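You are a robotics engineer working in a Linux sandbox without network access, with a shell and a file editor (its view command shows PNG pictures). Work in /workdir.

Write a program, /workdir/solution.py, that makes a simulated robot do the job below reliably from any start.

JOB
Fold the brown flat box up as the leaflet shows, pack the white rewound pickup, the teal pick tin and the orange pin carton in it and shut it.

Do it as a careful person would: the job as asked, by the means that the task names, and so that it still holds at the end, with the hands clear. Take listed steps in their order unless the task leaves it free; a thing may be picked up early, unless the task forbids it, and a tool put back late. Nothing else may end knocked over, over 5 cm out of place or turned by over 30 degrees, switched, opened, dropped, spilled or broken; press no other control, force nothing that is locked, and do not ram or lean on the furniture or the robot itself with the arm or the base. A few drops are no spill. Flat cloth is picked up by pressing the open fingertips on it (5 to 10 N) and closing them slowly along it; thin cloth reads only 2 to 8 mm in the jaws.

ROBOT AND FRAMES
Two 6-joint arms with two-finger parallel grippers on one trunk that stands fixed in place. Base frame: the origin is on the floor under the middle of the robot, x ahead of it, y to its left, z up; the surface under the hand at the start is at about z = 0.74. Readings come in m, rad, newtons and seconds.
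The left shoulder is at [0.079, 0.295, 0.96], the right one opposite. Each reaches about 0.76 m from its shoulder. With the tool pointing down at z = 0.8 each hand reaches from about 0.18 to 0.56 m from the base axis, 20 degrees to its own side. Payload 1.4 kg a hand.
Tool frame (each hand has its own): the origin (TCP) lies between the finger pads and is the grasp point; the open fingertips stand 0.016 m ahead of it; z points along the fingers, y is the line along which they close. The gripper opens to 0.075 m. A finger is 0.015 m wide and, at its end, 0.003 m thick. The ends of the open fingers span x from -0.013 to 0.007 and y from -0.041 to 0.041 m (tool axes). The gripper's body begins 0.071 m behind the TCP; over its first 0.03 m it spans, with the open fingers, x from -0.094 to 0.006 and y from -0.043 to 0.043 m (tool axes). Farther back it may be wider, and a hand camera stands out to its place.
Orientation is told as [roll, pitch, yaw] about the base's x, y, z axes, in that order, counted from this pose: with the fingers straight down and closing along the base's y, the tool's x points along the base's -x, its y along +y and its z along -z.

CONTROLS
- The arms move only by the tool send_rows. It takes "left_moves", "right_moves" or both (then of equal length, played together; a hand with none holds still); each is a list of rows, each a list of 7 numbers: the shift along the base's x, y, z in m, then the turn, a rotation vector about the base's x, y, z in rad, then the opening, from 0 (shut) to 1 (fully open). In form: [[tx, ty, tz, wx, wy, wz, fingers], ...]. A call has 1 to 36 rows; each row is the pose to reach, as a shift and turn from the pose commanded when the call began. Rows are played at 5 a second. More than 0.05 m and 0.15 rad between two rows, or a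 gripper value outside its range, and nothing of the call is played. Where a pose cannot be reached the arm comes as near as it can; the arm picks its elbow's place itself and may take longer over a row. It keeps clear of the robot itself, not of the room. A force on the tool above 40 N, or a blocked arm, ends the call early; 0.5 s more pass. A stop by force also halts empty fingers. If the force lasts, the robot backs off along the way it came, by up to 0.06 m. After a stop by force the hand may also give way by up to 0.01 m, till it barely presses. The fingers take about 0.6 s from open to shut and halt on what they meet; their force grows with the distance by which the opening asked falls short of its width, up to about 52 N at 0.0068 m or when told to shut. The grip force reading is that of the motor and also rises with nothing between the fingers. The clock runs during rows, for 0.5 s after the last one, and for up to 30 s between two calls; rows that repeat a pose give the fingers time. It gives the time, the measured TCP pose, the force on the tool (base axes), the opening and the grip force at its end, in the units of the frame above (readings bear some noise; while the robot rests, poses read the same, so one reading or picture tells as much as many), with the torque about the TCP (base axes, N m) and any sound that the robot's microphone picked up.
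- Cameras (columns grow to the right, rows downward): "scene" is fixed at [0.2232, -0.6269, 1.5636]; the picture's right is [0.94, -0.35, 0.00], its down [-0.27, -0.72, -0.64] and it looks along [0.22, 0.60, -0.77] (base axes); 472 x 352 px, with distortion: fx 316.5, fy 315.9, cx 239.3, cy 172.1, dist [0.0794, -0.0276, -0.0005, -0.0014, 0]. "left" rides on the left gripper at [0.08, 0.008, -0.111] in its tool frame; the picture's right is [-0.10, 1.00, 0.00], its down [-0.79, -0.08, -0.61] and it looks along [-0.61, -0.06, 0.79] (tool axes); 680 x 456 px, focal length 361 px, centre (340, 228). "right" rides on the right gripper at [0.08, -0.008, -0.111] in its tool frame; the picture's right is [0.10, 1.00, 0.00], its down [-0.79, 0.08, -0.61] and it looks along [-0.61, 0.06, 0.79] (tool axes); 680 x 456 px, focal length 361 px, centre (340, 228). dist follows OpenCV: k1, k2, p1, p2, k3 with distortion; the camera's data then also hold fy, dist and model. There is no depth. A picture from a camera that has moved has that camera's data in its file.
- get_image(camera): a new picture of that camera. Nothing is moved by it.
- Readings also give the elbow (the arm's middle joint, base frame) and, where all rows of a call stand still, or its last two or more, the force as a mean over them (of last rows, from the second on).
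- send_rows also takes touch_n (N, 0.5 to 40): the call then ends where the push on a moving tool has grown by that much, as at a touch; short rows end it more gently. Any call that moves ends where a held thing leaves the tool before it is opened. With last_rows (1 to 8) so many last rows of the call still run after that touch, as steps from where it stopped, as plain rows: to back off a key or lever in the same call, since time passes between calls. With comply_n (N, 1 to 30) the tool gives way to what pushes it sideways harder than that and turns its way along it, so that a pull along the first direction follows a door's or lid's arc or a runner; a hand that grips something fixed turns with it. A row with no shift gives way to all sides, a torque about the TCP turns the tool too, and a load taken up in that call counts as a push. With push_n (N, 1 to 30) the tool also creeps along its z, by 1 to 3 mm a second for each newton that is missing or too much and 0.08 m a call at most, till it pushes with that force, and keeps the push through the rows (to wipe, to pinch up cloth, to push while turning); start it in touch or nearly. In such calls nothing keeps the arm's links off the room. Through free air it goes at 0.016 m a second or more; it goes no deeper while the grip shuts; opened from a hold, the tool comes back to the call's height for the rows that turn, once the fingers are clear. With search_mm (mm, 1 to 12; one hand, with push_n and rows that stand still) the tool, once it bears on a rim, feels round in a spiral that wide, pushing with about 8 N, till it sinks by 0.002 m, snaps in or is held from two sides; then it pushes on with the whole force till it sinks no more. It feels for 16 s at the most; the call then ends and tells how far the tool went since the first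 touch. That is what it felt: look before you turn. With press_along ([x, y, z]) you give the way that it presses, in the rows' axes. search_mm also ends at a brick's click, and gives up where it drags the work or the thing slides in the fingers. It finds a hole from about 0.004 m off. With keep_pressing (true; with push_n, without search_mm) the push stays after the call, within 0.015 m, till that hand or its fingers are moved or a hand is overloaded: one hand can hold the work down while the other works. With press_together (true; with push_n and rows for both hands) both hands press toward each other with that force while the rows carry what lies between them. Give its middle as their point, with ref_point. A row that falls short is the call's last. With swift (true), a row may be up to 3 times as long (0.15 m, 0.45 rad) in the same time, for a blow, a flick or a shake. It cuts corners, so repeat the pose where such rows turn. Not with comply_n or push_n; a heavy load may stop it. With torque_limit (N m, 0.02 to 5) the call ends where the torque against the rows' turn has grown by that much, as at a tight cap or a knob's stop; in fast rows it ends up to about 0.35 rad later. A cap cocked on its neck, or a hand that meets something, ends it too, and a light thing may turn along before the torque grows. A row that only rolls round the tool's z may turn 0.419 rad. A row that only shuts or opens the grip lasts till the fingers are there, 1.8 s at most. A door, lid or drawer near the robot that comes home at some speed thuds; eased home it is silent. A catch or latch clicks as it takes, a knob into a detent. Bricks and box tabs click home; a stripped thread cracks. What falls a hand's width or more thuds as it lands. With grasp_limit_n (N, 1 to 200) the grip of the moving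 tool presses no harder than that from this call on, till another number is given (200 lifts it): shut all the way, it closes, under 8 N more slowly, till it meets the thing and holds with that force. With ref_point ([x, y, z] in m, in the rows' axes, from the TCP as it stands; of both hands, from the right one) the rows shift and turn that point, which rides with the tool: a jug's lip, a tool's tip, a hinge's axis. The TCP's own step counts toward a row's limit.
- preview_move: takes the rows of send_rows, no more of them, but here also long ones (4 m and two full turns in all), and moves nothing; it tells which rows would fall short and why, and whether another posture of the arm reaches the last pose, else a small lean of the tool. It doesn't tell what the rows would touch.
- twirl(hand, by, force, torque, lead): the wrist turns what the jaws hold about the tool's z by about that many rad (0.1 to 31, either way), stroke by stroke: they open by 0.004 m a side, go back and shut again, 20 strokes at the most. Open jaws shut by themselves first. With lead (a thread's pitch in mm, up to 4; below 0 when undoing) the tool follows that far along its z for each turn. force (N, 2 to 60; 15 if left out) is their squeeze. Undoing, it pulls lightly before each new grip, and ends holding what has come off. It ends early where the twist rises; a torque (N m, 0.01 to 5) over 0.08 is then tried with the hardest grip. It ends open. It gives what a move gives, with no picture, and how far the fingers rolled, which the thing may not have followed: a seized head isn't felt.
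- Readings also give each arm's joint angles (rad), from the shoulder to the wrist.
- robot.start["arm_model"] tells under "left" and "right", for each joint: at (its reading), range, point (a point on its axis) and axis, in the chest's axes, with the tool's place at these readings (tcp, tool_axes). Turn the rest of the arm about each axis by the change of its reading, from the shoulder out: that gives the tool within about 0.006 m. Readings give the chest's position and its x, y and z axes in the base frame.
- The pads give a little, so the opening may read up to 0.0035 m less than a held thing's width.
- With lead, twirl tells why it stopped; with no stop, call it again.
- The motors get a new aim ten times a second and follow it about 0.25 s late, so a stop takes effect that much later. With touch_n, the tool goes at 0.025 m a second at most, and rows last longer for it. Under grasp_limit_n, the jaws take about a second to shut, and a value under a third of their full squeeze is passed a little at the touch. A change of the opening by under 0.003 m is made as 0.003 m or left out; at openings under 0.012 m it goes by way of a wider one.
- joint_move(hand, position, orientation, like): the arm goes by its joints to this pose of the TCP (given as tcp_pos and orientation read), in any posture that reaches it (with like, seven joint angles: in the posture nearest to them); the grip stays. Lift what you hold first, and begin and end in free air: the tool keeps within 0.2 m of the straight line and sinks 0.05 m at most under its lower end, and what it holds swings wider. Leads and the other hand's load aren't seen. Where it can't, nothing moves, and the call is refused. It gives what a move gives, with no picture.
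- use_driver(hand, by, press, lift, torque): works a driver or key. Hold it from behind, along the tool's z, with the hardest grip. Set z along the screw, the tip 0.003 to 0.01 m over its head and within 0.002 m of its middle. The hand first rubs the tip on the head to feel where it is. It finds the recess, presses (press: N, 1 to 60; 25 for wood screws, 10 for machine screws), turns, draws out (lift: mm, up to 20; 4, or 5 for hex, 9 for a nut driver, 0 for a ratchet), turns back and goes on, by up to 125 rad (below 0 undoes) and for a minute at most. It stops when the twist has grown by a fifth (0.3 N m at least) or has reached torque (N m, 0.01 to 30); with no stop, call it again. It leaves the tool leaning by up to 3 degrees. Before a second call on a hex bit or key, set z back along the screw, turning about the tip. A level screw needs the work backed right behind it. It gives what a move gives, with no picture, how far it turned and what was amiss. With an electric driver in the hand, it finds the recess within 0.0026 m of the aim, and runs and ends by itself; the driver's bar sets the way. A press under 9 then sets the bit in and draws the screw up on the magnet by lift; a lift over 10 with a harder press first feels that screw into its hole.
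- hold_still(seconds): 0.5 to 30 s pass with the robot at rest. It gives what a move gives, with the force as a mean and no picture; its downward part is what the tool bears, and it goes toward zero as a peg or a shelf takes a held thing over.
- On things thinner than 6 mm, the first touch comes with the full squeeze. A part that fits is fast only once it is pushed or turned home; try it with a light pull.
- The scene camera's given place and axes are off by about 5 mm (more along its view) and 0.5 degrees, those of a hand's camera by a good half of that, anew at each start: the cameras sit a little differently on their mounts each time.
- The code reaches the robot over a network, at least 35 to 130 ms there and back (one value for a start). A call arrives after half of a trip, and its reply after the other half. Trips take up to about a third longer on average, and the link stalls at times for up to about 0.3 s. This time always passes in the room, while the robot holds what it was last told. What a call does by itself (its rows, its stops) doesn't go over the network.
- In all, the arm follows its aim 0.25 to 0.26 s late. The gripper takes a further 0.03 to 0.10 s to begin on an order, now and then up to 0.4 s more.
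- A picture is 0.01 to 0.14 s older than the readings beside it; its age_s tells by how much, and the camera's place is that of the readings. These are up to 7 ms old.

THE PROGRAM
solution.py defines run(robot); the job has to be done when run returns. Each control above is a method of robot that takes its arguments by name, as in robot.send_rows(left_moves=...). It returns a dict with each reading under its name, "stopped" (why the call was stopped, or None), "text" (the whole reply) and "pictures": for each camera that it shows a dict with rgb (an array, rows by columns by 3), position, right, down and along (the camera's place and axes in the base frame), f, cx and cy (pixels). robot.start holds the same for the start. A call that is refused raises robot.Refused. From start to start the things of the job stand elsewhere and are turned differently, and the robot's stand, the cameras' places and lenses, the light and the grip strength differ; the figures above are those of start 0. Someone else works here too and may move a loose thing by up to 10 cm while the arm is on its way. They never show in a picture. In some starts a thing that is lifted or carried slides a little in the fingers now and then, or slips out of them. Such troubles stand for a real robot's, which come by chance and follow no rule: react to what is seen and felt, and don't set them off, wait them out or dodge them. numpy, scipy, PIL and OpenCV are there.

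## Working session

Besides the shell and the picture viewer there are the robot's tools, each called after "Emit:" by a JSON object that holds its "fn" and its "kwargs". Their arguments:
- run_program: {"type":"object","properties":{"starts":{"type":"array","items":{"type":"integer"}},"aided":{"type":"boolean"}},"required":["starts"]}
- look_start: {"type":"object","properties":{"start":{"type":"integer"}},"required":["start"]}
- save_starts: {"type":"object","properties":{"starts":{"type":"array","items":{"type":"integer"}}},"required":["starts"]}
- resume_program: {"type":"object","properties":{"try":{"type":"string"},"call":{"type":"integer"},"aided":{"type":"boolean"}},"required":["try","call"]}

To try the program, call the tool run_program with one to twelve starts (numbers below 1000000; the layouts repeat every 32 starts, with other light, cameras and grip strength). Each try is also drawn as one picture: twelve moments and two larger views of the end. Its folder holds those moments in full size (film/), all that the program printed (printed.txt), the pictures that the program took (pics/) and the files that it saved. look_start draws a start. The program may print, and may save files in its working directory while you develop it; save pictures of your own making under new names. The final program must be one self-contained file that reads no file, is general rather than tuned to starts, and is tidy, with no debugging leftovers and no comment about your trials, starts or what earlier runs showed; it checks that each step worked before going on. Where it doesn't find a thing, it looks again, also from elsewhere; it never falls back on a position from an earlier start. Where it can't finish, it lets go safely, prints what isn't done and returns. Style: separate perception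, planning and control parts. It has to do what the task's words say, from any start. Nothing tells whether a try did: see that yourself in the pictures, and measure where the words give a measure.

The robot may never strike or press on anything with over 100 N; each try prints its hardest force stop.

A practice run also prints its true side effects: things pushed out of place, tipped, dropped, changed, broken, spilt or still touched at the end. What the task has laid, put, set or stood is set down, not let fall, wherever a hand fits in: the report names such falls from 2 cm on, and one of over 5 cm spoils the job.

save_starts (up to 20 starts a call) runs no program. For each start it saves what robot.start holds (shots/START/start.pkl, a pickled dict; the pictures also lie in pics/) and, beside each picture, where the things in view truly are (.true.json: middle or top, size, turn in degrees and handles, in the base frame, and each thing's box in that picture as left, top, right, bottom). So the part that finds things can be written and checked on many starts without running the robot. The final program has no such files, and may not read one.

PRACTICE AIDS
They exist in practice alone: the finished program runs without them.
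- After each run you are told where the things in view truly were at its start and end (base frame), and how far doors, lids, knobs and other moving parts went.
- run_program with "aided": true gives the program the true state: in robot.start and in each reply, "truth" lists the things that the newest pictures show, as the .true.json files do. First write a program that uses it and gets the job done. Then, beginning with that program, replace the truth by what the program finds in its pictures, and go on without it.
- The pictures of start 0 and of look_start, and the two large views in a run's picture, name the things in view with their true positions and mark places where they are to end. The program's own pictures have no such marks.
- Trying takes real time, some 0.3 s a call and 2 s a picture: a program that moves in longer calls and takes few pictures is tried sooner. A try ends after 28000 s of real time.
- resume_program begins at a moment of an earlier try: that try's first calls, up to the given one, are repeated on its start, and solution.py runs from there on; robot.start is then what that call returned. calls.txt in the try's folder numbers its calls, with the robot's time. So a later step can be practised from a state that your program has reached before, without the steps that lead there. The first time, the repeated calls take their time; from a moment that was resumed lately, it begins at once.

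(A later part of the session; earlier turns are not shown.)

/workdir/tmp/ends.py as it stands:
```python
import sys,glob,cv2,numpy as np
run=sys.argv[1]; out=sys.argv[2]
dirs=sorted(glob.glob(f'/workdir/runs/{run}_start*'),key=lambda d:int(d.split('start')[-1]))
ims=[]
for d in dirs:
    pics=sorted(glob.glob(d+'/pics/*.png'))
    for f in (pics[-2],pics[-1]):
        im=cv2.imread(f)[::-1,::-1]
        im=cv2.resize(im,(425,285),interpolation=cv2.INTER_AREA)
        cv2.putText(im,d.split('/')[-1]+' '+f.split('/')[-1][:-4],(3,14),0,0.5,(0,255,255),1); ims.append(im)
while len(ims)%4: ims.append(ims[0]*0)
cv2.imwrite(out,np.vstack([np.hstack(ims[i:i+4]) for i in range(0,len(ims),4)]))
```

Emit:
{"fn": "run_program", "kwargs": {"starts": [40,37,32,39,38,42,45,50,53,54,55,57], "aided": true}}

```text
start 40: the program ran to its end; ended at 1472 s after 510 calls; force stops 0; side effects: none; picture: runs/106_start40/film.png
truly, at the start (base frame, m): brown flat box middle [0.242, 0.138, 0.741], turned -123.0 degrees; white rewound pickup middle [0.391, 0.322, 0.749], turned 132.0 degrees; brown flat box inside top [0.244, 0.137, 0.743], turned -123.0 degrees; teal pick tin middle [0.336, -0.116, 0.748], turned -55.0 degrees; orange pin carton middle [0.235, -0.107, 0.748], turned 142.0 degrees; brown flat box right lid wing middle [0.312, -0.036, 0.741], turned to 0.0 degrees (shut 90.0, open 0.0); brown flat box right back ear middle [0.243, -0.003, 0.741], turned to 0.0 degrees (shut 90.0, open 0.0); brown flat box right side middle [0.178, 0.039, 0.741], turned to 0.0 degrees (shut 90.0, open 0.0); brown flat box lid middle [0.369, 0.056, 0.741], turned to -0.0 degrees (shut 90.0, open 0.0); brown flat box back wall middle [0.308, 0.096, 0.741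], turned to -0.0 degrees (shut 90.0, open 0.0); brown flat box left side middle [0.307, 0.237, 0.741], turned to 0.0 degrees (shut 90.0, open 0.0); brown flat box left front ear middle [0.239, 0.281, 0.741], turned to -0.0 degrees (shut 90.0, open 0.0); brown flat box lid flap middle [0.426, 0.018, 0.741], turned to 0.0 degrees (shut 90.0, open 0.0); small valve middle [0.258, -0.229, 0.778], turned -90.0 degrees; brown flat box left back ear middle [0.372, 0.195, 0.741], turned to 0.0 degrees (shut 90.0, open 0.0); small valve middle [0.32, -0.229, 0.778], turned -90.0 degrees
truly, at the end (base frame, m): brown flat box inside top [0.363, 0.046, 0.743], turned -79.0 degrees; rectifier valve middle [0.258, -0.281, 0.794], turned -55.0 degrees; power valve middle [0.32, -0.281, 0.788], turned -70.0 degrees; power valve middle [0.382, -0.281, 0.788], turned -120.0 degrees; small valve middle [0.32, -0.229, 0.778], turned -90.0 degrees; small valve middle [0.258, -0.229, 0.778], turned -90.0 degrees; small valve middle [0.382, -0.229, 0.778], turned -90.0 degrees; valve block middle [0.32, -0.255, 0.749], turned -90.0 degrees; valve amplifier middle [0.35, -0.49, 0.796], turned -90.0 degrees; brown flat box left side middle [0.343, 0.14, 0.763], turned to 90.1 degrees (shut 90.0, open 0.0); brown flat box left lid wing middle [0.349, 0.137, 0.766], turned to 90.0 degrees (shut 90.0, open 0.0); brown flat box wall top middle [0.309, 0.035, 0.785], turned to 88.9 degrees (shut 90.0, open 0.0); brown flat box lid middle [0.369, 0.047, 0.781], turned to 96.3 degrees (shut 90.0, open 0.0); brown flat box right side middle [0.38, -0.049, 0.763], turned to 90.1 degrees (shut 90.0, open 0.0); brown flat box right lid wing middle [0.385, -0.044, 0.766], turned to 89.1 degrees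 (shut 90.0, open 0.0); brown flat box inner wall middle [0.313, 0.036, 0.764], turned to 90.2 degrees (shut 90.0, open 0.0)
truly, parts that move: brown flat box right lid wing turns from 90 (shut) to 0 (open) degrees: 0 at the start, -1.8 to 153.2 on the way, 89.1 at the end; brown flat box right back ear turns from 90 (shut) to 0 (open) degrees: 0 at the start, -76.3 to 142.3 on the way, 89.4 at the end; brown flat box right side turns from 90 (shut) to 0 (open) degrees: 0 at the start, 0 to 160 on the way, 90.1 at the end; brown flat box lid turns from 90 (shut) to 0 (open) degrees: -0 at the start, -0.3 to 96.4 on the way, 96.3 at the end; brown flat box back wall turns from 90 (shut) to 0 (open) degrees: -0 at the start, -1.2 to 90.6 on the way, 87.3 at the end; brown flat box left side turns from 90 (shut) to 0 (open) degrees: 0 at the start, 0 to 159.4 on the way, 90.1 at the end; brown flat box left front ear turns from 90 (shut) to 0 (open) degrees: -0 at the start, -74.4 to 150.9 on the way, 89.5 at the end; brown flat box lid flap turns from 90 (shut) to 0 (open) degrees: 0 at the start, -14.3 to 127.1 on the way, 83.1 at the end
DONE

start 37: the program ran to its end; ended at 1087 s after 358 calls; force stops 0; side effects: none; picture: runs/106_start37/film.png
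truly, at the start (base frame, m): brown flat box middle [0.324, -0.026, 0.741], turned -91.0 degrees; white rewound pickup middle [0.569, 0.209, 0.749], turned -136.0 degrees; brown flat box inside top [0.326, -0.026, 0.743], turned -91.0 degrees; teal pick tin middle [0.393, -0.236, 0.748], turned 18.0 degrees; orange pin carton middle [0.564, -0.277, 0.748], turned 88.0 degrees; small valve middle [0.358, -0.329, 0.778], turned -90.0 degrees; small valve middle [0.42, -0.329, 0.778], turned -90.0 degrees; brown flat box left front ear middle [0.246, 0.093, 0.741], turned to -0.0 degrees (shut 90.0, open 0.0); rectifier valve middle [0.358, -0.381, 0.794], turned -55.0 degrees; brown flat box left side middle [0.326, 0.092, 0.741], turned to 0.0 degrees (shut 90.0, open 0.0); brown flat box front wall middle [0.246, -0.025, 0.741], turned to -0.0 degrees (shut 90.0, open 0.0); brown flat box wall top middle [0.221, -0.024, 0.741], turned to -0.0 degrees (shut 90.0, open 0.0); small valve middle [0.482, -0.329, 0.778], turned -90.0 degrees; power valve middle [0.42, -0.381, 0.788], turned -70.0 degrees; brown flat box right back ear middle [0.4, -0.145, 0.741], turned to 0.0 degrees (shut 90.0, open 0.0); brown flat box inner wall middle [0.197, -0.024, 0.741], turned to -0.0 degrees (shut 90.0, open 0.0)
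truly, at the end (base frame, m): rectifier valve middle [0.358, -0.381, 0.794], turned -55.0 degrees; small valve middle [0.358, -0.329, 0.778], turned -90.0 degrees; small valve middle [0.42, -0.329, 0.778], turned -90.0 degrees; power valve middle [0.42, -0.381, 0.788], turned -70.0 degrees; valve block middle [0.42, -0.355, 0.749], turned -90.0 degrees; small valve middle [0.482, -0.329, 0.778], turned -90.0 degrees; power valve middle [0.482, -0.381, 0.788], turned -120.0 degrees; black amplifier knob middle [0.3, -0.47, 0.749], turned -130.0 degrees; brown flat box right side middle [0.37, -0.101, 0.763], turned to 89.6 degrees (shut 90.0, open 0.0); brown flat box right lid wing middle [0.374, -0.094, 0.768], turned to 94.6 degrees (shut 90.0, open 0.0); black amplifier knob middle [0.3, -0.53, 0.749], turned -105.0 degrees; brown flat box left side middle [0.348, 0.09, 0.763], turned to 91.7 degrees (shut 90.0, open 0.0); brown flat box left lid wing middle [0.353, 0.086, 0.768], turned to 92.4 degrees (shut 90.0, open 0.0); brown flat box wall top middle [0.306, -0.011, 0.785], turned to 87.5 degrees (shut 90.0, open 0.0); brown flat box front wall middle [0.302, -0.011, 0.763], turned to 89.3 degrees (shut 90.0, open 0.0); brown flat box lid flap middle [0.314, -0.01, 0.765], turned to 85.5 degrees (shut 90.0, open 0.0)
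truly, parts that move: brown flat box left front ear turns from 90 (shut) to 0 (open) degrees: -0 at the start, -74.7 to 151.1 on the way, 89.6 at the end; brown flat box left side turns from 90 (shut) to 0 (open) degrees: 0 at the start, 0 to 159.5 on the way, 91.7 at the end; brown flat box front wall turns from 90 (shut) to 0 (open) degrees: -0 at the start, -0 to 90.6 on the way, 89.3 at the end; brown flat box wall top turns from 90 (shut) to 0 (open) degrees: -0 at the start, -0 to 98.4 on the way, 87.5 at the end; brown flat box right back ear turns from 90 (shut) to 0 (open) degrees: 0 at the start, -74 to 149.7 on the way, 89.3 at the end; brown flat box inner wall turns from 90 (shut) to 0 (open) degrees: -0 at the start, -0 to 110.1 on the way, 91.5 at the end; brown flat box right side turns from 90 (shut) to 0 (open) degrees: 0 at the start, 0 to 159.4 on the way, 89.6 at the end; brown flat box right front ear turns from 90 (shut) to 0 (open) degrees: -0 at the start, -74.1 to 151.5 on the way, 89.5 at the end
DONE

start 32: the program ran to its end; ended at 1143 s after 380 calls; force stops 0; side effects: none; picture: runs/106_start32/film.png
truly, at the start (base frame, m): brown flat box middle [0.477, 0.103, 0.741], turned -76.0 degrees; white rewound pickup middle [0.553, 0.322, 0.749], turned 48.0 degrees; brown flat box inside top [0.478, 0.104, 0.743], turned -76.0 degrees; teal pick tin middle [0.643, -0.079, 0.748], turned -15.0 degrees; orange pin carton middle [0.522, -0.093, 0.748], turned 164.0 degrees; brown flat box right front ear middle [0.428, -0.031, 0.741], turned to -0.0 degrees (shut 90.0, open 0.0); small valve middle [0.458, -0.229, 0.778], turned -90.0 degrees; brown flat box left front ear middle [0.37, 0.198, 0.741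], turned to -0.0 degrees (shut 90.0, open 0.0); brown flat box inner wall middle [0.353, 0.072, 0.741], turned to -0.0 degrees (shut 90.0, open 0.0); rectifier valve middle [0.458, -0.281, 0.794], turned -55.0 degrees; brown flat box wall top middle [0.377, 0.078, 0.741], turned to -0.0 degrees (shut 90.0, open 0.0); brown flat box left side middle [0.448, 0.218, 0.741], turned to 0.0 degrees (shut 90.0, open 0.0); brown flat box front wall middle [0.401, 0.084, 0.741], turned to -0.0 degrees (shut 90.0, open 0.0); small valve middle [0.52, -0.229, 0.778], turned -90.0 degrees; brown flat box right side middle [0.506, -0.011, 0.741], turned to 0.0 degrees (shut 90.0, open 0.0); power valve middle [0.52, -0.281, 0.788], turned -70.0 degrees
truly, at the end (base frame, m): brown flat box inside top [0.381, 0.05, 0.743], turned -80.0 degrees; rectifier valve middle [0.458, -0.281, 0.794], turned -55.0 degrees; black amplifier knob middle [0.4, -0.37, 0.749], turned -130.0 degrees; black amplifier knob middle [0.4, -0.43, 0.749], turned -105.0 degrees; brown flat box left side middle [0.362, 0.145, 0.763], turned to 89.9 degrees (shut 90.0, open 0.0); brown flat box left lid wing middle [0.368, 0.141, 0.766], turned to 93.8 degrees (shut 90.0, open 0.0); power valve middle [0.52, -0.281, 0.788], turned -70.0 degrees; small valve middle [0.52, -0.229, 0.778], turned -90.0 degrees; valve block middle [0.52, -0.255, 0.749], turned -90.0 degrees; brown flat box wall top middle [0.326, 0.04, 0.785], turned to 84.5 degrees (shut 90.0, open 0.0); brown flat box lid middle [0.386, 0.051, 0.781], turned to 96.3 degrees (shut 90.0, open 0.0); brown flat box inner wall middle [0.33, 0.041, 0.764], turned to 94.5 degrees (shut 90.0, open 0.0); brown flat box front wall middle [0.323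, 0.04, 0.763], turned to 89.3 degrees (shut 90.0, open 0.0); brown flat box lid flap middle [0.335, 0.042, 0.761], turned to 83.2 degrees (shut 90.0, open 0.0); power valve middle [0.582, -0.281, 0.788], turned -120.0 degrees; brown flat box right side middle [0.397, -0.045, 0.763], turned to 90.5 degrees (shut 90.0, open 0.0)
truly, parts that move: brown flat box right front ear turns from 90 (shut) to 0 (open) degrees: -0 at the start, -75.7 to 151 on the way, 89.6 at the end; brown flat box left front ear turns from 90 (shut) to 0 (open) degrees: -0 at the start, -75.6 to 151 on the way, 89.5 at the end; brown flat box inner wall turns from 90 (shut) to 0 (open) degrees: -0 at the start, -2.7 to 109.9 on the way, 94.5 at the end; brown flat box wall top turns from 90 (shut) to 0 (open) degrees: -0 at the start, -2.6 to 98.2 on the way, 84.5 at the end; brown flat box left side turns from 90 (shut) to 0 (open) degrees: 0 at the start, 0 to 159.8 on the way, 89.9 at the end; brown flat box front wall turns from 90 (shut) to 0 (open) degrees: -0 at the start, -0 to 90.6 on the way, 89.3 at the end; brown flat box right side turns from 90 (shut) to 0 (open) degrees: 0 at the start, 0 to 159.9 on the way, 90.5 at the end; brown flat box back wall turns from 90 (shut) to 0 (open) degrees: -0 at the start, -2.3 to 90.6 on the way, 87.3 at the end
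DONE

start 39: the program ran to its end; ended at 1075 s after 348 calls; force stops 0; side effects: none; picture: runs/106_start39/film.png
truly, at the start (base frame, m): brown flat box middle [0.442, 0.103, 0.741], turned -105.0 degrees; white rewound pickup middle [0.482, 0.312, 0.749], turned -31.0 degrees; brown flat box inside top [0.443, 0.103, 0.743], turned -105.0 degrees; teal pick tin middle [0.621, -0.131, 0.748], turned -155.0 degrees; orange pin carton middle [0.358, -0.076, 0.748], turned -146.0 degrees; brown flat box left front ear middle [0.394, 0.238, 0.741], turned to -0.0 degrees (shut 90.0, open 0.0); brown flat box inner wall middle [0.318, 0.136, 0.741], turned to -0.0 degrees (shut 90.0, open 0.0); brown flat box wall top middle [0.342, 0.13, 0.741], turned to -0.0 degrees (shut 90.0, open 0.0); brown flat box right front ear middle [0.334, 0.01, 0.741], turned to -0.0 degrees (shut 90.0, open 0.0); brown flat box front wall middle [0.366, 0.123, 0.741], turned to -0.0 degrees (shut 90.0, open 0.0); brown flat box right side middle [0.412, -0.011, 0.741], turned to 0.0 degrees (shut 90.0, open 0.0); brown flat box left side middle [0.472, 0.218, 0.741], turned to 0.0 degrees (shut 90.0, open 0.0); small valve middle [0.458, -0.229, 0.778], turned -90.0 degrees; brown flat box right back ear middle [0.487, -0.03, 0.741], turned to 0.0 degrees (shut 90.0, open 0.0); rectifier valve middle [0.458, -0.281, 0.794], turned -55.0 degrees; brown flat box left back ear middle [0.547, 0.198, 0.741], turned to 0.0 degrees (shut 90.0, open 0.0)
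truly, at the end (base frame, m): brown flat box inside top [0.379, 0.027, 0.743], turned -81.0 degrees; rectifier valve middle [0.458, -0.281, 0.794], turned -55.0 degrees; black amplifier knob middle [0.4, -0.37, 0.749], turned -130.0 degrees; black amplifier knob middle [0.4, -0.43, 0.749], turned -105.0 degrees; brown flat box left side middle [0.361, 0.122, 0.763], turned to 90.7 degrees (shut 90.0, open 0.0); brown flat box left lid wing middle [0.368, 0.118, 0.766], turned to 92.8 degrees (shut 90.0, open 0.0); power valve middle [0.52, -0.281, 0.788], turned -70.0 degrees; valve block middle [0.52, -0.255, 0.749], turned -90.0 degrees; brown flat box right side middle [0.393, -0.068, 0.763], turned to 91.8 degrees (shut 90.0, open 0.0); brown flat box wall top middle [0.324, 0.018, 0.785], turned to 87.9 degrees (shut 90.0, open 0.0); power valve middle [0.582, -0.281, 0.788], turned -120.0 degrees; brown flat box lid middle [0.384, 0.028, 0.781], turned to 96.3 degrees (shut 90.0, open 0.0); brown flat box inner wall middle [0.328, 0.018, 0.764], turned to 91.2 degrees (shut 90.0, open 0.0); brown flat box front wall middle [0.321, 0.017, 0.763], turned to 89.3 degrees (shut 90.0, open 0.0); brown flat box lid flap middle [0.333, 0.019, 0.761], turned to 83.2 degrees (shut 90.0, open 0.0); small valve middle [0.582, -0.229, 0.778], turned -90.0 degrees
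truly, parts that move: brown flat box left front ear turns from 90 (shut) to 0 (open) degrees: -0 at the start, -76 to 151.1 on the way, 89.6 at the end; brown flat box inner wall turns from 90 (shut) to 0 (open) degrees: -0 at the start, -1.7 to 110.6 on the way, 91.2 at the end; brown flat box wall top turns from 90 (shut) to 0 (open) degrees: -0 at the start, -1.8 to 98.7 on the way, 87.9 at the end; brown flat box right front ear turns from 90 (shut) to 0 (open) degrees: -0 at the start, -76.1 to 151 on the way, 89.6 at the end; brown flat box front wall turns from 90 (shut) to 0 (open) degrees: -0 at the start, -0 to 90.6 on the way, 89.3 at the end; brown flat box right side turns from 90 (shut) to 0 (open) degrees: 0 at the start, 0 to 160 on the way, 91.8 at the end; brown flat box left side turns from 90 (shut) to 0 (open) degrees: 0 at the start, 0 to 160 on the way, 90.7 at the end; brown flat box right back ear turns from 90 (shut) to 0 (open) degrees: 0 at the start, -76.1 to 148 on the way, 89.4 at the end
DONE

start 38: the program ran to its end; ended at 1156 s after 388 calls; force stops 0; side effects: none; picture: runs/106_start38/film.png
truly, at the start (base frame, m): brown flat box middle [0.363, -0.029, 0.741], turned -103.0 degrees; white rewound pickup middle [0.523, 0.245, 0.749], turned 160.0 degrees; brown flat box inside top [0.365, -0.029, 0.743], turned -103.0 degrees; teal pick tin middle [0.52, -0.24, 0.748], turned -76.0 degrees; orange pin carton middle [0.382, -0.236, 0.748], turned -143.0 degrees; small valve middle [0.408, -0.329, 0.778], turned -90.0 degrees; rectifier valve middle [0.408, -0.381, 0.794], turned -55.0 degrees; small valve middle [0.47, -0.329, 0.778], turned -90.0 degrees; power valve middle [0.47, -0.381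, 0.788], turned -70.0 degrees; small valve middle [0.532, -0.329, 0.778], turned -90.0 degrees; valve block middle [0.47, -0.355, 0.749], turned -90.0 degrees; brown flat box right back ear middle [0.411, -0.161, 0.741], turned to 0.0 degrees (shut 90.0, open 0.0); brown flat box left front ear middle [0.312, 0.105, 0.741], turned to -0.0 degrees (shut 90.0, open 0.0); brown flat box inner wall middle [0.239, 0.001, 0.741], turned to -0.0 degrees (shut 90.0, open 0.0); brown flat box wall top middle [0.263, -0.005, 0.741], turned to -0.0 degrees (shut 90.0, open 0.0); brown flat box front wall middle [0.287, -0.011, 0.741], turned to -0.0 degrees (shut 90.0, open 0.0)
truly, at the end (base frame, m): brown flat box inside top [0.335, 0.013, 0.743], turned -69.0 degrees; rectifier valve middle [0.408, -0.381, 0.794], turned -55.0 degrees; small valve middle [0.408, -0.329, 0.778], turned -90.0 degrees; small valve middle [0.47, -0.329, 0.778], turned -90.0 degrees; power valve middle [0.47, -0.381, 0.788], turned -70.0 degrees; black amplifier knob middle [0.35, -0.47, 0.749], turned -130.0 degrees; valve block middle [0.47, -0.355, 0.749], turned -90.0 degrees; brown flat box left lid wing middle [0.305, 0.099, 0.767], turned to 91.4 degrees (shut 90.0, open 0.0); small valve middle [0.532, -0.329, 0.778], turned -90.0 degrees; brown flat box left side middle [0.299, 0.102, 0.763], turned to 89.8 degrees (shut 90.0, open 0.0); power valve middle [0.532, -0.381, 0.788], turned -120.0 degrees; black amplifier knob middle [0.35, -0.53, 0.749], turned -105.0 degrees; brown flat box right side middle [0.368, -0.078, 0.763], turned to 89.7 degrees (shut 90.0, open 0.0); brown flat box right lid wing middle [0.371, -0.071, 0.767], turned to 93.5 degrees (shut 90.0, open 0.0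); brown flat box wall top middle [0.284, -0.007, 0.785], turned to 83.7 degrees (shut 90.0, open 0.0); brown flat box lid middle [0.34, 0.015, 0.783], turned to 94.8 degrees (shut 90.0, open 0.0)
truly, parts that move: brown flat box right back ear turns from 90 (shut) to 0 (open) degrees: 0 at the start, -74.8 to 148.5 on the way, 89.3 at the end; brown flat box left front ear turns from 90 (shut) to 0 (open) degrees: -0 at the start, -73.5 to 151.3 on the way, 89.5 at the end; brown flat box inner wall turns from 90 (shut) to 0 (open) degrees: -0 at the start, -0 to 109.2 on the way, 95.3 at the end; brown flat box wall top turns from 90 (shut) to 0 (open) degrees: -0 at the start, -0 to 98.5 on the way, 83.7 at the end; brown flat box front wall turns from 90 (shut) to 0 (open) degrees: -0 at the start, -0 to 90.6 on the way, 89.3 at the end; brown flat box right side turns from 90 (shut) to 0 (open) degrees: 0 at the start, 0 to 159.6 on the way, 89.7 at the end; brown flat box left side turns from 90 (shut) to 0 (open) degrees: 0 at the start, 0 to 159.2 on the way, 89.8 at the end; brown flat box right front ear turns from 90 (shut) to 0 (open) degrees: -0 at the start, -74.8 to 151.5 on the way, 89.5 at the end
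DONE

start 42: the program ran to its end; ended at 1066 s after 342 calls; force stops 0; side effects: none; picture: runs/106_start42/film.png
truly, at the start (base frame, m): brown flat box middle [0.459, 0.084, 0.741], turned -68.0 degrees; white rewound pickup middle [0.438, 0.286, 0.749], turned -42.0 degrees; brown flat box inside top [0.461, 0.085, 0.743], turned -68.0 degrees; teal pick tin middle [0.489, -0.183, 0.748], turned 30.0 degrees; orange pin carton middle [0.38, -0.166, 0.748], turned 117.0 degrees; black amplifier knob middle [0.4, -0.48, 0.749], turned -105.0 degrees; brown flat box left front ear middle [0.34, 0.163, 0.741], turned to -0.0 degrees (shut 90.0, open 0.0); brown flat box left side middle [0.414, 0.193, 0.741], turned to 0.0 degrees (shut 90.0, open 0.0); black amplifier knob middle [0.4, -0.42, 0.749], turned -130.0 degrees; brown flat box left back ear middle [0.486, 0.223, 0.741], turned to 0.0 degrees (shut 90.0, open 0.0); rectifier valve middle [0.458, -0.331, 0.794], turned -55.0 degrees; brown flat box front wall middle [0.387, 0.054, 0.741], turned to -0.0 degrees (shut 90.0, open 0.0); brown flat box wall top middle [0.364, 0.045, 0.741], turned to -0.0 degrees (shut 90.0, open 0.0); brown flat box inner wall middle [0.341, 0.036, 0.741], turned to -0.0 degrees (shut 90.0, open 0.0); valve amplifier middle [0.55, -0.54, 0.796], turned -90.0 degrees; power valve middle [0.52, -0.331, 0.788], turned -70.0 degrees
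truly, at the end (base frame, m): brown flat box inside top [0.383, -0.024, 0.743], turned -86.0 degrees; rectifier valve middle [0.458, -0.331, 0.794], turned -55.0 degrees; small valve middle [0.458, -0.279, 0.778], turned -90.0 degrees; black amplifier knob middle [0.4, -0.42, 0.749], turned -130.0 degrees; white power lead middle [0.366, 0.45, 0.742]; power valve middle [0.52, -0.331, 0.788], turned -70.0 degrees; black amplifier knob middle [0.4, -0.48, 0.749], turned -105.0 degrees; brown flat box right side middle [0.387, -0.12, 0.763], turned to 91.4 degrees (shut 90.0, open 0.0); brown flat box right lid wing middle [0.392, -0.115, 0.768], turned to 92.2 degrees (shut 90.0, open 0.0); white power plug middle [0.477, 0.426, 0.745], turned 90.0 degrees; valve block middle [0.52, -0.305, 0.749], turned -90.0 degrees; white power plug middle [0.477, 0.474, 0.745], turned 90.0 degrees; brown flat box left side middle [0.375, 0.072, 0.763], turned to 91.7 degrees (shut 90.0, open 0.0); brown flat box left lid wing middle [0.38, 0.067, 0.768], turned to 93.9 degrees (shut 90.0, open 0.0); power valve middle [0.582, -0.331, 0.788], turned -120.0 degrees; yellow patch lead middle [0.356, 0.56, 0.743]
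truly, parts that move: brown flat box left front ear turns from 90 (shut) to 0 (open) degrees: -0 at the start, -74.4 to 151 on the way, 89.6 at the end; brown flat box left side turns from 90 (shut) to 0 (open) degrees: 0 at the start, 0 to 159.5 on the way, 91.7 at the end; brown flat box left back ear turns from 90 (shut) to 0 (open) degrees: 0 at the start, -74.4 to 147.2 on the way, 89.4 at the end; brown flat box front wall turns from 90 (shut) to 0 (open) degrees: -0 at the start, -0 to 90.6 on the way, 89.3 at the end; brown flat box wall top turns from 90 (shut) to 0 (open) degrees: -0 at the start, -1.6 to 98.5 on the way, 84.5 at the end; brown flat box inner wall turns from 90 (shut) to 0 (open) degrees: -0 at the start, -1.5 to 110.4 on the way, 94.5 at the end; brown flat box back wall turns from 90 (shut) to 0 (open) degrees: -0 at the start, -0.7 to 90.6 on the way, 87.1 at the end; brown flat box right front ear turns from 90 (shut) to 0 (open) degrees: -0 at the start, -76.5 to 151 on the way, 89.6 at the end
DONE

start 45: the program ran to its end; ended at 1062 s after 344 calls; force stops 0; side effects: none; picture: runs/106_start45/film.png
truly, at the start (base frame, m): brown flat box middle [0.441, 0.122, 0.741], turned -119.0 degrees; white rewound pickup middle [0.386, 0.343, 0.749], turned 67.0 degrees; brown flat box inside top [0.443, 0.121, 0.743], turned -119.0 degrees; teal pick tin middle [0.393, -0.106, 0.748], turned -6.0 degrees; orange pin carton middle [0.486, -0.144, 0.748], turned 130.0 degrees; brown flat box inner wall middle [0.33, 0.184, 0.741], turned to -0.0 degrees (shut 90.0, open 0.0); brown flat box wall top middle [0.351, 0.172, 0.741], turned to -0.0 degrees (shut 90.0, open 0.0); brown flat box front wall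 middle [0.373, 0.16, 0.741], turned to -0.0 degrees (shut 90.0, open 0.0); small valve middle [0.408, -0.229, 0.778], turned -90.0 degrees; brown flat box left front ear middle [0.428, 0.264, 0.741], turned to -0.0 degrees (shut 90.0, open 0.0); brown flat box right side middle [0.383, 0.019, 0.741], turned to 0.0 degrees (shut 90.0, open 0.0); brown flat box right front ear middle [0.313, 0.058, 0.741], turned to -0.0 degrees (shut 90.0, open 0.0); brown flat box right back ear middle [0.451, -0.019, 0.741], turned to 0.0 degrees (shut 90.0, open 0.0); rectifier valve middle [0.408, -0.281, 0.794], turned -55.0 degrees; brown flat box left side middle [0.499, 0.225, 0.741], turned to 0.0 degrees (shut 90.0, open 0.0); small valve middle [0.47, -0.229, 0.778], turned -90.0 degrees
truly, at the end (base frame, m): brown flat box inside top [0.327, 0.028, 0.743], turned -77.0 degrees; rectifier valve middle [0.408, -0.281, 0.794], turned -55.0 degrees; black amplifier knob middle [0.35, -0.37, 0.749], turned -130.0 degrees; small valve middle [0.408, -0.229, 0.778], turned -90.0 degrees; black amplifier knob middle [0.35, -0.43, 0.749], turned -105.0 degrees; power valve middle [0.47, -0.281, 0.788], turned -70.0 degrees; small valve middle [0.47, -0.229, 0.778], turned -90.0 degrees; brown flat box left side middle [0.303, 0.121, 0.763], turned to 89.9 degrees (shut 90.0, open 0.0); valve block middle [0.47, -0.255, 0.749], turned -90.0 degrees; brown flat box left lid wing middle [0.31, 0.117, 0.766], turned to 92.6 degrees (shut 90.0, open 0.0); white power lead middle [0.316, 0.5, 0.742]; power valve middle [0.532, -0.281, 0.788], turned -120.0 degrees; white power plug middle [0.427, 0.476, 0.745], turned 90.0 degrees; small valve middle [0.532, -0.229, 0.778], turned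 -90.0 degrees; brown flat box right side middle [0.347, -0.066, 0.763], turned to 91.8 degrees (shut 90.0, open 0.0); white power plug middle [0.427, 0.524, 0.745], turned 90.0 degrees
truly, parts that move: brown flat box inner wall turns from 90 (shut) to 0 (open) degrees: -0 at the start, -0 to 110.5 on the way, 93.3 at the end; brown flat box wall top turns from 90 (shut) to 0 (open) degrees: -0 at the start, -0 to 98.7 on the way, 85.7 at the end; brown flat box front wall turns from 90 (shut) to 0 (open) degrees: -0 at the start, -0 to 90.6 on the way, 89.3 at the end; brown flat box left front ear turns from 90 (shut) to 0 (open) degrees: -0 at the start, -74.8 to 150.8 on the way, 89.5 at the end; brown flat box right side turns from 90 (shut) to 0 (open) degrees: 0 at the start, 0 to 160.1 on the way, 91.8 at the end; brown flat box right front ear turns from 90 (shut) to 0 (open) degrees: -0 at the start, -76.5 to 151.6 on the way, 89.6 at the end; brown flat box right back ear turns from 90 (shut) to 0 (open) degrees: 0 at the start, -76.5 to 147.5 on the way, 89.4 at the end; brown flat box left side turns from 90 (shut) to 0 (open) degrees: 0 at the start, 0 to 159.6 on the way, 89.9 at the end
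DONE

start 50: the program ran to its end; ended at 1074 s after 342 calls; force stops 0; side effects: none; picture: runs/106_start50/film.png
truly, at the start (base frame, m): brown flat box middle [0.491, 0.043, 0.741], turned -120.0 degrees; white rewound pickup middle [0.602, 0.232, 0.749], turned -29.0 degrees; brown flat box inside top [0.492, 0.042, 0.743], turned -120.0 degrees; teal pick tin middle [0.411, -0.141, 0.748], turned 2.0 degrees; orange pin carton middle [0.526, -0.198, 0.748], turned -19.0 degrees; brown flat box inner wall middle [0.38, 0.106, 0.741], turned to -0.0 degrees (shut 90.0, open 0.0); brown flat box wall top middle [0.401, 0.094, 0.741], turned to -0.0 degrees (shut 90.0, open 0.0); brown flat box right front ear middle [0.363, -0.02, 0.741], turned to -0.0 degrees (shut 90.0, open 0.0); brown flat box front wall middle [0.423, 0.082, 0.741], turned to -0.0 degrees (shut 90.0, open 0.0); brown flat box right side middle [0.432, -0.06, 0.741], turned to 0.0 degrees (shut 90.0, open 0.0); brown flat box left front ear middle [0.48, 0.185, 0.741], turned to -0.0 degrees (shut 90.0, open 0.0); brown flat box right back ear middle [0.5, -0.098, 0.741], turned to 0.0 degrees (shut 90.0, open 0.0); brown flat box left side middle [0.55, 0.145, 0.741], turned to 0.0 degrees (shut 90.0, open 0.0); small valve middle [0.458, -0.329, 0.778], turned -90.0 degrees; brown flat box right lid wing middle [0.571, -0.127, 0.741], turned to 0.0 degrees (shut 90.0, open 0.0); brown flat box back wall middle [0.559, 0.004, 0.741], turned to -0.0 degrees (shut 90.0, open 0.0)
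truly, at the end (base frame, m): brown flat box inside top [0.367, -0.009, 0.743], turned -84.0 degrees; white power lead middle [0.366, 0.4, 0.742]; rectifier valve middle [0.458, -0.381, 0.794], turned -55.0 degrees; small valve middle [0.458, -0.329, 0.778], turned -90.0 degrees; black amplifier knob middle [0.4, -0.47, 0.749], turned -130.0 degrees; white power plug middle [0.477, 0.376, 0.745], turned 90.0 degrees; small valve middle [0.52, -0.329, 0.778], turned -90.0 degrees; power valve middle [0.52, -0.381, 0.788], turned -70.0 degrees; yellow patch lead middle [0.356, 0.51, 0.743]; white power plug middle [0.477, 0.424, 0.745], turned 90.0 degrees; brown flat box right side middle [0.375, -0.104, 0.763], turned to 91.8 degrees (shut 90.0, open 0.0); brown flat box left side middle [0.356, 0.087, 0.763], turned to 89.9 degrees (shut 90.0, open 0.0); brown flat box left lid wing middle [0.362, 0.082, 0.766], turned to 92.7 degrees (shut 90.0, open 0.0); valve block middle [0.52, -0.355, 0.749], turned -90.0 degrees; black amplifier knob middle [0.4, -0.53, 0.749], turned -105.0 degrees; yellow patch plug middle [0.467, 0.486, 0.747], turned 90.0 degrees
truly, parts that move: brown flat box inner wall turns from 90 (shut) to 0 (open) degrees: -0 at the start, -1.9 to 109.6 on the way, 89.2 at the end; brown flat box wall top turns from 90 (shut) to 0 (open) degrees: -0 at the start, -2 to 98.1 on the way, 89.9 at the end; brown flat box right front ear turns from 90 (shut) to 0 (open) degrees: -0 at the start, -76.9 to 151.3 on the way, 89.6 at the end; brown flat box front wall turns from 90 (shut) to 0 (open) degrees: -0 at the start, -0 to 90.6 on the way, 89.3 at the end; brown flat box right side turns from 90 (shut) to 0 (open) degrees: 0 at the start, 0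 to 160.2 on the way, 91.8 at the end; brown flat box left front ear turns from 90 (shut) to 0 (open) degrees: -0 at the start, -75.2 to 151.1 on the way, 89.5 at the end; brown flat box right back ear turns from 90 (shut) to 0 (open) degrees: 0 at the start, -76.9 to 149 on the way, 89.4 at the end; brown flat box left side turns from 90 (shut) to 0 (open) degrees: 0 at the start, 0 to 159.7 on the way, 89.9 at the end
DONE

start 53: the program ran to its end; ended at 1078 s after 353 calls; force stops 0; side effects: none; picture: runs/106_start53/film.png
truly, at the start (base frame, m): brown flat box middle [0.474, 0.059, 0.741], turned -99.0 degrees; white rewound pickup middle [0.458, 0.231, 0.749], turned 15.0 degrees; brown flat box inside top [0.476, 0.059, 0.743], turned -99.0 degrees; teal pick tin middle [0.617, -0.219, 0.748], turned -174.0 degrees; orange pin carton middle [0.56, -0.153, 0.748], turned -168.0 degrees; brown flat box inner wall middle [0.348, 0.08, 0.741], turned to -0.0 degrees (shut 90.0, open 0.0); black amplifier knob middle [0.4, -0.53, 0.749], turned -105.0 degrees; brown flat box wall top middle [0.372, 0.076, 0.741], turned to -0.0 degrees (shut 90.0, open 0.0); black amplifier knob middle [0.4, -0.47, 0.749], turned -130.0 degrees; brown flat box front wall middle [0.397, 0.072, 0.741], turned to -0.0 degrees (shut 90.0, open 0.0); brown flat box left front ear middle [0.414, 0.189, 0.741], turned to -0.0 degrees (shut 90.0, open 0.0); rectifier valve middle [0.458, -0.381, 0.794], turned -55.0 degrees; brown flat box right front ear middle [0.376, -0.044, 0.741], turned to -0.0 degrees (shut 90.0, open 0.0); brown flat box left side middle [0.493, 0.176, 0.741], turned to 0.0 degrees (shut 90.0, open 0.0); small valve middle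 [0.458, -0.329, 0.778], turned -90.0 degrees; valve amplifier middle [0.55, -0.59, 0.796], turned -90.0 degrees
truly, at the end (base frame, m): brown flat box inside top [0.364, -0.006, 0.743], turned -89.0 degrees; rectifier valve middle [0.458, -0.381, 0.794], turned -55.0 degrees; white power lead middle [0.366, 0.4, 0.742]; small valve middle [0.458, -0.329, 0.778], turned -90.0 degrees; black amplifier knob middle [0.4, -0.47, 0.749], turned -130.0 degrees; white power plug middle [0.477, 0.376, 0.745], turned 90.0 degrees; small valve middle [0.52, -0.329, 0.778], turned -90.0 degrees; power valve middle [0.52, -0.381, 0.788], turned -70.0 degrees; yellow patch lead middle [0.356, 0.51, 0.743]; brown flat box right side middle [0.364, -0.102, 0.763], turned to 89.9 degrees (shut 90.0, open 0.0); white power plug middle [0.477, 0.424, 0.745], turned 90.0 degrees; brown flat box right lid wing middle [0.369, -0.097, 0.766], turned to 93.2 degrees (shut 90.0, open 0.0); brown flat box left side middle [0.36, 0.091, 0.763], turned to 89.9 degrees (shut 90.0, open 0.0); brown flat box left lid wing middle [0.366, 0.085, 0.766], turned to 93.4 degrees (shut 90.0, open 0.0); valve block middle [0.52, -0.355, 0.749], turned -90.0 degrees; black amplifier knob middle [0.4, -0.53, 0.749], turned -105.0 degrees
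truly, parts that move: brown flat box inner wall turns from 90 (shut) to 0 (open) degrees: -0 at the start, -2.5 to 107.9 on the way, 87 at the end; brown flat box wall top turns from 90 (shut) to 0 (open) degrees: -0 at the start, -2.2 to 98.7 on the way, 92 at the end; brown flat box front wall turns from 90 (shut) to 0 (open) degrees: -0 at the start, -0 to 90.6 on the way, 89.3 at the end; brown flat box left front ear turns from 90 (shut) to 0 (open) degrees: -0 at the start, -74.7 to 151.3 on the way, 89.5 at the end; brown flat box right front ear turns from 90 (shut) to 0 (open) degrees: -0 at the start, -76 to 151.2 on the way, 89.5 at the end; brown flat box left side turns from 90 (shut) to 0 (open) degrees: 0 at the start, 0 to 159.6 on the way, 89.9 at the end; brown flat box back wall turns from 90 (shut) to 0 (open) degrees: -0 at the start, -1.8 to 90.6 on the way, 87.3 at the end; brown flat box right side turns from 90 (shut) to 0 (open) degrees: 0 at the start, 0 to 160 on the way, 89.9 at the end
DONE

start 54: the program ran to its end; ended at 1136 s after 369 calls; force stops 0; side effects: none; picture: runs/106_start54/film.png
truly, at the start (base frame, m): brown flat box middle [0.447, -0.056, 0.741], turned -118.0 degrees; white rewound pickup middle [0.577, 0.131, 0.749], turned -62.0 degrees; brown flat box inside top [0.448, -0.057, 0.743], turned -118.0 degrees; teal pick tin middle [0.564, -0.301, 0.748], turned 71.0 degrees; orange pin carton middle [0.468, -0.319, 0.748], turned -150.0 degrees; brown flat box inner wall middle [0.334, 0.003, 0.741], turned to -0.0 degrees (shut 90.0, open 0.0); brown flat box wall top middle [0.355, -0.008, 0.741], turned to -0.0 degrees (shut 90.0, open 0.0); brown flat box front wall middle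 [0.377, -0.02, 0.741], turned to -0.0 degrees (shut 90.0, open 0.0); brown flat box right side middle [0.392, -0.161, 0.741], turned to 0.0 degrees (shut 90.0, open 0.0); brown flat box right front ear middle [0.321, -0.123, 0.741], turned to -0.0 degrees (shut 90.0, open 0.0); brown flat box right back ear middle [0.461, -0.196, 0.741], turned to 0.0 degrees (shut 90.0, open 0.0); brown flat box left front ear middle [0.43, 0.086, 0.741], turned to -0.0 degrees (shut 90.0, open 0.0); small valve middle [0.458, -0.429, 0.778], turned -90.0 degrees; rectifier valve middle [0.458, -0.481, 0.794], turned -55.0 degrees; brown flat box right lid wing middle [0.533, -0.222, 0.741], turned to 0.0 degrees (shut 90.0, open 0.0); small valve middle [0.52, -0.429, 0.778], turned -90.0 degrees
truly, at the end (base frame, m): brown flat box inside top [0.381, -0.021, 0.743], turned -87.0 degrees; white power lead middle [0.366, 0.3, 0.742]; small valve middle [0.458, -0.429, 0.778], turned -90.0 degrees; rectifier valve middle [0.458, -0.481, 0.794], turned -55.0 degrees; white power plug middle [0.477, 0.324, 0.745], turned 90.0 degrees; white power plug middle [0.477, 0.276, 0.745], turned 90.0 degrees; brown flat box right side middle [0.385, -0.118, 0.763], turned to 89.9 degrees (shut 90.0, open 0.0); brown flat box right lid wing middle [0.39, -0.112, 0.766], turned to 92.4 degrees (shut 90.0, open 0.0); small valve middle [0.52, -0.429, 0.778], turned -90.0 degrees; power valve middle [0.52, -0.481, 0.788], turned -70.0 degrees; brown flat box left side middle [0.374, 0.074, 0.763], turned to 91.7 degrees (shut 90.0, open 0.0); brown flat box left lid wing middle [0.38, 0.07, 0.766], turned to 93.4 degrees (shut 90.0, open 0.0); valve block middle [0.52, -0.455, 0.749], turned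 -90.0 degrees; brown flat box wall top middle [0.326, -0.024, 0.785], turned to 83.7 degrees (shut 90.0, open 0.0); black amplifier knob middle [0.4, -0.57, 0.749], turned -130.0 degrees; brown flat box front wall middle [0.323, -0.025, 0.763], turned to 89.3 degrees (shut 90.0, open 0.0)
truly, parts that move: brown flat box inner wall turns from 90 (shut) to 0 (open) degrees: -0 at the start, -3.9 to 110.4 on the way, 95.3 at the end; brown flat box wall top turns from 90 (shut) to 0 (open) degrees: -0 at the start, -3.6 to 98.6 on the way, 83.7 at the end; brown flat box front wall turns from 90 (shut) to 0 (open) degrees: -0 at the start, -0 to 90.6 on the way, 89.3 at the end; brown flat box right side turns from 90 (shut) to 0 (open) degrees: 0 at the start, 0 to 159.6 on the way, 89.9 at the end; brown flat box right front ear turns from 90 (shut) to 0 (open) degrees: -0 at the start, -74.8 to 151.2 on the way, 89.5 at the end; brown flat box right back ear turns from 90 (shut) to 0 (open) degrees: 0 at the start, -74.8 to 148.4 on the way, 89.4 at the end; brown flat box left front ear turns from 90 (shut) to 0 (open) degrees: -0 at the start, -74.6 to 151.3 on the way, 89.6 at the end; brown flat box right lid wing turns from 90 (shut) to 0 (open) degrees: 0 at the start, -7.4 to 157.2 on the way, 92.4 at the end
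DONE

start 55: the program ran to its end; ended at 1060 s after 352 calls; force stops 0; side effects: none; picture: runs/106_start55/film.png
truly, at the start (base frame, m): brown flat box middle [0.388, -0.02, 0.741], turned -92.0 degrees; white rewound pickup middle [0.276, 0.185, 0.749], turned 19.0 degrees; brown flat box inside top [0.39, -0.02, 0.743], turned -92.0 degrees; teal pick tin middle [0.32, -0.238, 0.748], turned 25.0 degrees; orange pin carton middle [0.537, -0.254, 0.748], turned -43.0 degrees; brown flat box left front ear middle [0.311, 0.1, 0.741], turned to -0.0 degrees (shut 90.0, open 0.0); brown flat box left side middle [0.392, 0.098, 0.741], turned to 0.0 degrees (shut 90.0, open 0.0); brown flat box front wall middle [0.31, -0.018, 0.741], turned to -0.0 degrees (shut 90.0, open 0.0); brown flat box wall top middle [0.285, -0.017, 0.741], turned to -0.0 degrees (shut 90.0, open 0.0); brown flat box inner wall middle [0.261, -0.016, 0.741], turned to -0.0 degrees (shut 90.0, open 0.0); brown flat box right front ear middle [0.304, -0.136, 0.741], turned to -0.0 degrees (shut 90.0, open 0.0); brown flat box left back ear middle [0.469, 0.095, 0.741], turned to 0.0 degrees (shut 90.0, open 0.0); brown flat box right side middle [0.384, -0.138, 0.741], turned to 0.0 degrees (shut 90.0, open 0.0); brown flat box back wall middle [0.466, -0.023, 0.741], turned to -0.0 degrees (shut 90.0, open 0.0); brown flat box right back ear middle [0.462, -0.14, 0.741], turned to 0.0 degrees (shut 90.0, open 0.0); brown flat box left lid wing middle [0.545, 0.083, 0.741], turned to 0.0 degrees (shut 90.0, open 0.0)
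truly, at the end (base frame, m): small valve middle [0.358, -0.379, 0.778], turned -90.0 degrees; rectifier valve middle [0.358, -0.431, 0.794], turned -55.0 degrees; small valve middle [0.42, -0.379, 0.778], turned -90.0 degrees; power valve middle [0.42, -0.431, 0.788], turned -70.0 degrees; valve block middle [0.42, -0.405, 0.749], turned -90.0 degrees; small valve middle [0.482, -0.379, 0.778], turned -90.0 degrees; power valve middle [0.482, -0.431, 0.788], turned -120.0 degrees; black amplifier knob middle [0.3, -0.52, 0.749], turned -130.0 degrees; brown flat box left side middle [0.351, 0.09, 0.763], turned to 91.7 degrees (shut 90.0, open 0.0); brown flat box left lid wing middle [0.356, 0.085, 0.768], turned to 94.6 degrees (shut 90.0, open 0.0); brown flat box right side middle [0.368, -0.101, 0.763], turned to 90.2 degrees (shut 90.0, open 0.0); brown flat box right lid wing middle [0.373, -0.096, 0.768], turned to 92.6 degrees (shut 90.0, open 0.0); brown flat box wall top middle [0.306, -0.01, 0.785], turned to 87.6 degrees (shut 90.0, open 0.0); brown flat box front wall middle [0.303, -0.01, 0.763], turned to 89.3 degrees (shut 90.0, open 0.0); brown flat box inner wall middle [0.31, -0.01, 0.764], turned to 91.5 degrees (shut 90.0, open 0.0); brown flat box lid flap middle [0.315, -0.009, 0.765], turned to 85.3 degrees (shut 90.0, open 0.0)
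truly, parts that move: brown flat box left front ear turns from 90 (shut) to 0 (open) degrees: -0 at the start, -75.1 to 151.4 on the way, 89.6 at the end; brown flat box left side turns from 90 (shut) to 0 (open) degrees: 0 at the start, 0 to 159.7 on the way, 91.7 at the end; brown flat box front wall turns from 90 (shut) to 0 (open) degrees: -0 at the start, -0 to 90.6 on the way, 89.3 at the end; brown flat box wall top turns from 90 (shut) to 0 (open) degrees: -0 at the start, -0 to 98.4 on the way, 87.6 at the end; brown flat box inner wall turns from 90 (shut) to 0 (open) degrees: -0 at the start, -0 to 108 on the way, 91.5 at the end; brown flat box right front ear turns from 90 (shut) to 0 (open) degrees: -0 at the start, -75.3 to 151.4 on the way, 89.5 at the end; brown flat box left back ear turns from 90 (shut) to 0 (open) degrees: 0 at the start, -75 to 147 on the way, 89.4 at the end; brown flat box right side turns from 90 (shut) to 0 (open) degrees: 0 at the start, 0 to 159.7 on the way, 90.2 at the end
DONE

start 57: the program ran to its end; ended at 1060 s after 347 calls; force stops 0; side effects: none; picture: runs/106_start57/film.png
truly, at the start (base frame, m): brown flat box middle [0.45, 0.012, 0.741], turned -71.0 degrees; white rewound pickup middle [0.481, 0.235, 0.749], turned 69.0 degrees; brown flat box inside top [0.452, 0.013, 0.743], turned -71.0 degrees; teal pick tin middle [0.581, -0.136, 0.748], turned 1.0 degrees; orange pin carton middle [0.413, -0.214, 0.748], turned 129.0 degrees; brown flat box inner wall middle [0.329, -0.029, 0.741], turned to -0.0 degrees (shut 90.0, open 0.0); brown flat box left front ear middle [0.336, 0.098, 0.741], turned to -0.0 degrees (shut 90.0, open 0.0); brown flat box wall top middle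 [0.352, -0.021, 0.741], turned to -0.0 degrees (shut 90.0, open 0.0); brown flat box front wall middle [0.376, -0.013, 0.741], turned to -0.0 degrees (shut 90.0, open 0.0); brown flat box right front ear middle [0.412, -0.126, 0.741], turned to -0.0 degrees (shut 90.0, open 0.0); brown flat box left side middle [0.412, 0.124, 0.741], turned to 0.0 degrees (shut 90.0, open 0.0); small valve middle [0.408, -0.329, 0.778], turned -90.0 degrees; brown flat box right side middle [0.488, -0.1, 0.741], turned to 0.0 degrees (shut 90.0, open 0.0); brown flat box left back ear middle [0.485, 0.149, 0.741], turned to 0.0 degrees (shut 90.0, open 0.0); rectifier valve middle [0.408, -0.381, 0.794], turned -55.0 degrees; small valve middle [0.47, -0.329, 0.778], turned -90.0 degrees
truly, at the end (base frame, m): brown flat box inside top [0.368, 0.0, 0.743], turned -80.0 degrees; rectifier valve middle [0.408, -0.381, 0.794], turned -55.0 degrees; small valve middle [0.408, -0.329, 0.778], turned -90.0 degrees; white power lead middle [0.316, 0.4, 0.742]; small valve middle [0.47, -0.329, 0.778], turned -90.0 degrees; power valve middle [0.47, -0.381, 0.788], turned -70.0 degrees; white power plug middle [0.427, 0.376, 0.745], turned 90.0 degrees; valve block middle [0.47, -0.355, 0.749], turned -90.0 degrees; black amplifier knob middle [0.35, -0.47, 0.749], turned -130.0 degrees; white power plug middle [0.427, 0.424, 0.745], turned 90.0 degrees; small valve middle [0.532, -0.329, 0.778], turned -90.0 degrees; power valve middle [0.532, -0.381, 0.788], turned -120.0 degrees; yellow patch lead middle [0.306, 0.51, 0.743]; yellow patch plug middle [0.417, 0.486, 0.747], turned 90.0 degrees; brown flat box right side middle [0.383, -0.096, 0.763], turned to 89.9 degrees (shut 90.0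, open 0.0); brown flat box right lid wing middle [0.387, -0.09, 0.766], turned to 92.2 degrees (shut 90.0, open 0.0)
truly, parts that move: brown flat box inner wall turns from 90 (shut) to 0 (open) degrees: -0 at the start, -0 to 109.3 on the way, 94.1 at the end; brown flat box left front ear turns from 90 (shut) to 0 (open) degrees: -0 at the start, -75.8 to 151 on the way, 89.5 at the end; brown flat box wall top turns from 90 (shut) to 0 (open) degrees: -0 at the start, -0 to 98.4 on the way, 84.9 at the end; brown flat box front wall turns from 90 (shut) to 0 (open) degrees: -0 at the start, -0 to 90.6 on the way, 89.3 at the end; brown flat box right front ear turns from 90 (shut) to 0 (open) degrees: -0 at the start, -74.5 to 151.1 on the way, 89.5 at the end; brown flat box left side turns from 90 (shut) to 0 (open) degrees: 0 at the start, 0 to 159.9 on the way, 89.9 at the end; brown flat box right side turns from 90 (shut) to 0 (open) degrees: 0 at the start, 0 to 159.5 on the way, 89.9 at the end; brown flat box left back ear turns from 90 (shut) to 0 (open) degrees: 0 at the start, -75.8 to 148.7 on the way, 89.4 at the end
DONE
```

```bash
cd /workdir; cat tmp/q_a.txt tmp/q_b.txt | grep -E '^(1[1-4]|2[7-9]|3[01]) '; grep -E '^(side|ears|catch|roll|lip|back|wing|flap|shut|pickup|tin|carton):|^GIVEUP' runs/106_*/log.txt; python3 tmp/ends.py 106 tmp/m.png
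```

```text
11 >l(393,68,-96) >l(346,22,-74)
27 >l(393,-62,-84) >l(387,25,-97) >l(386,-61,-87)
runs/106_start32/log.txt:wing: the right hand is out of reach at [ 0.4 -0.   0.9]
runs/106_start32/log.txt:tin: no hand can take it from where it lies
runs/106_start38/log.txt:carton: it isn't where it was
runs/106_start38/log.txt:shut: the flap doesn't go into the box
runs/106_start40/log.txt:catch: the right hand is out of reach at [0.2 0.1 0.8]
runs/106_start40/log.txt:catch: the right hand is out of reach at [0.2 0.1 0.8]
runs/106_start40/log.txt:catch: the right hand is out of reach at [0.2 0.1 0.8]
runs/106_start40/log.txt:catch: the finger lost the inner wall's edge
runs/106_start40/log.txt:catch: the finger lost the inner wall's edge
runs/106_start40/log.txt:pickup: no hand can take it from where it lies
runs/106_start53/log.txt:carton: no hand can take it from where it lies
runs/106_start54/log.txt:tin: the jaws didn't shut on it as they should
```

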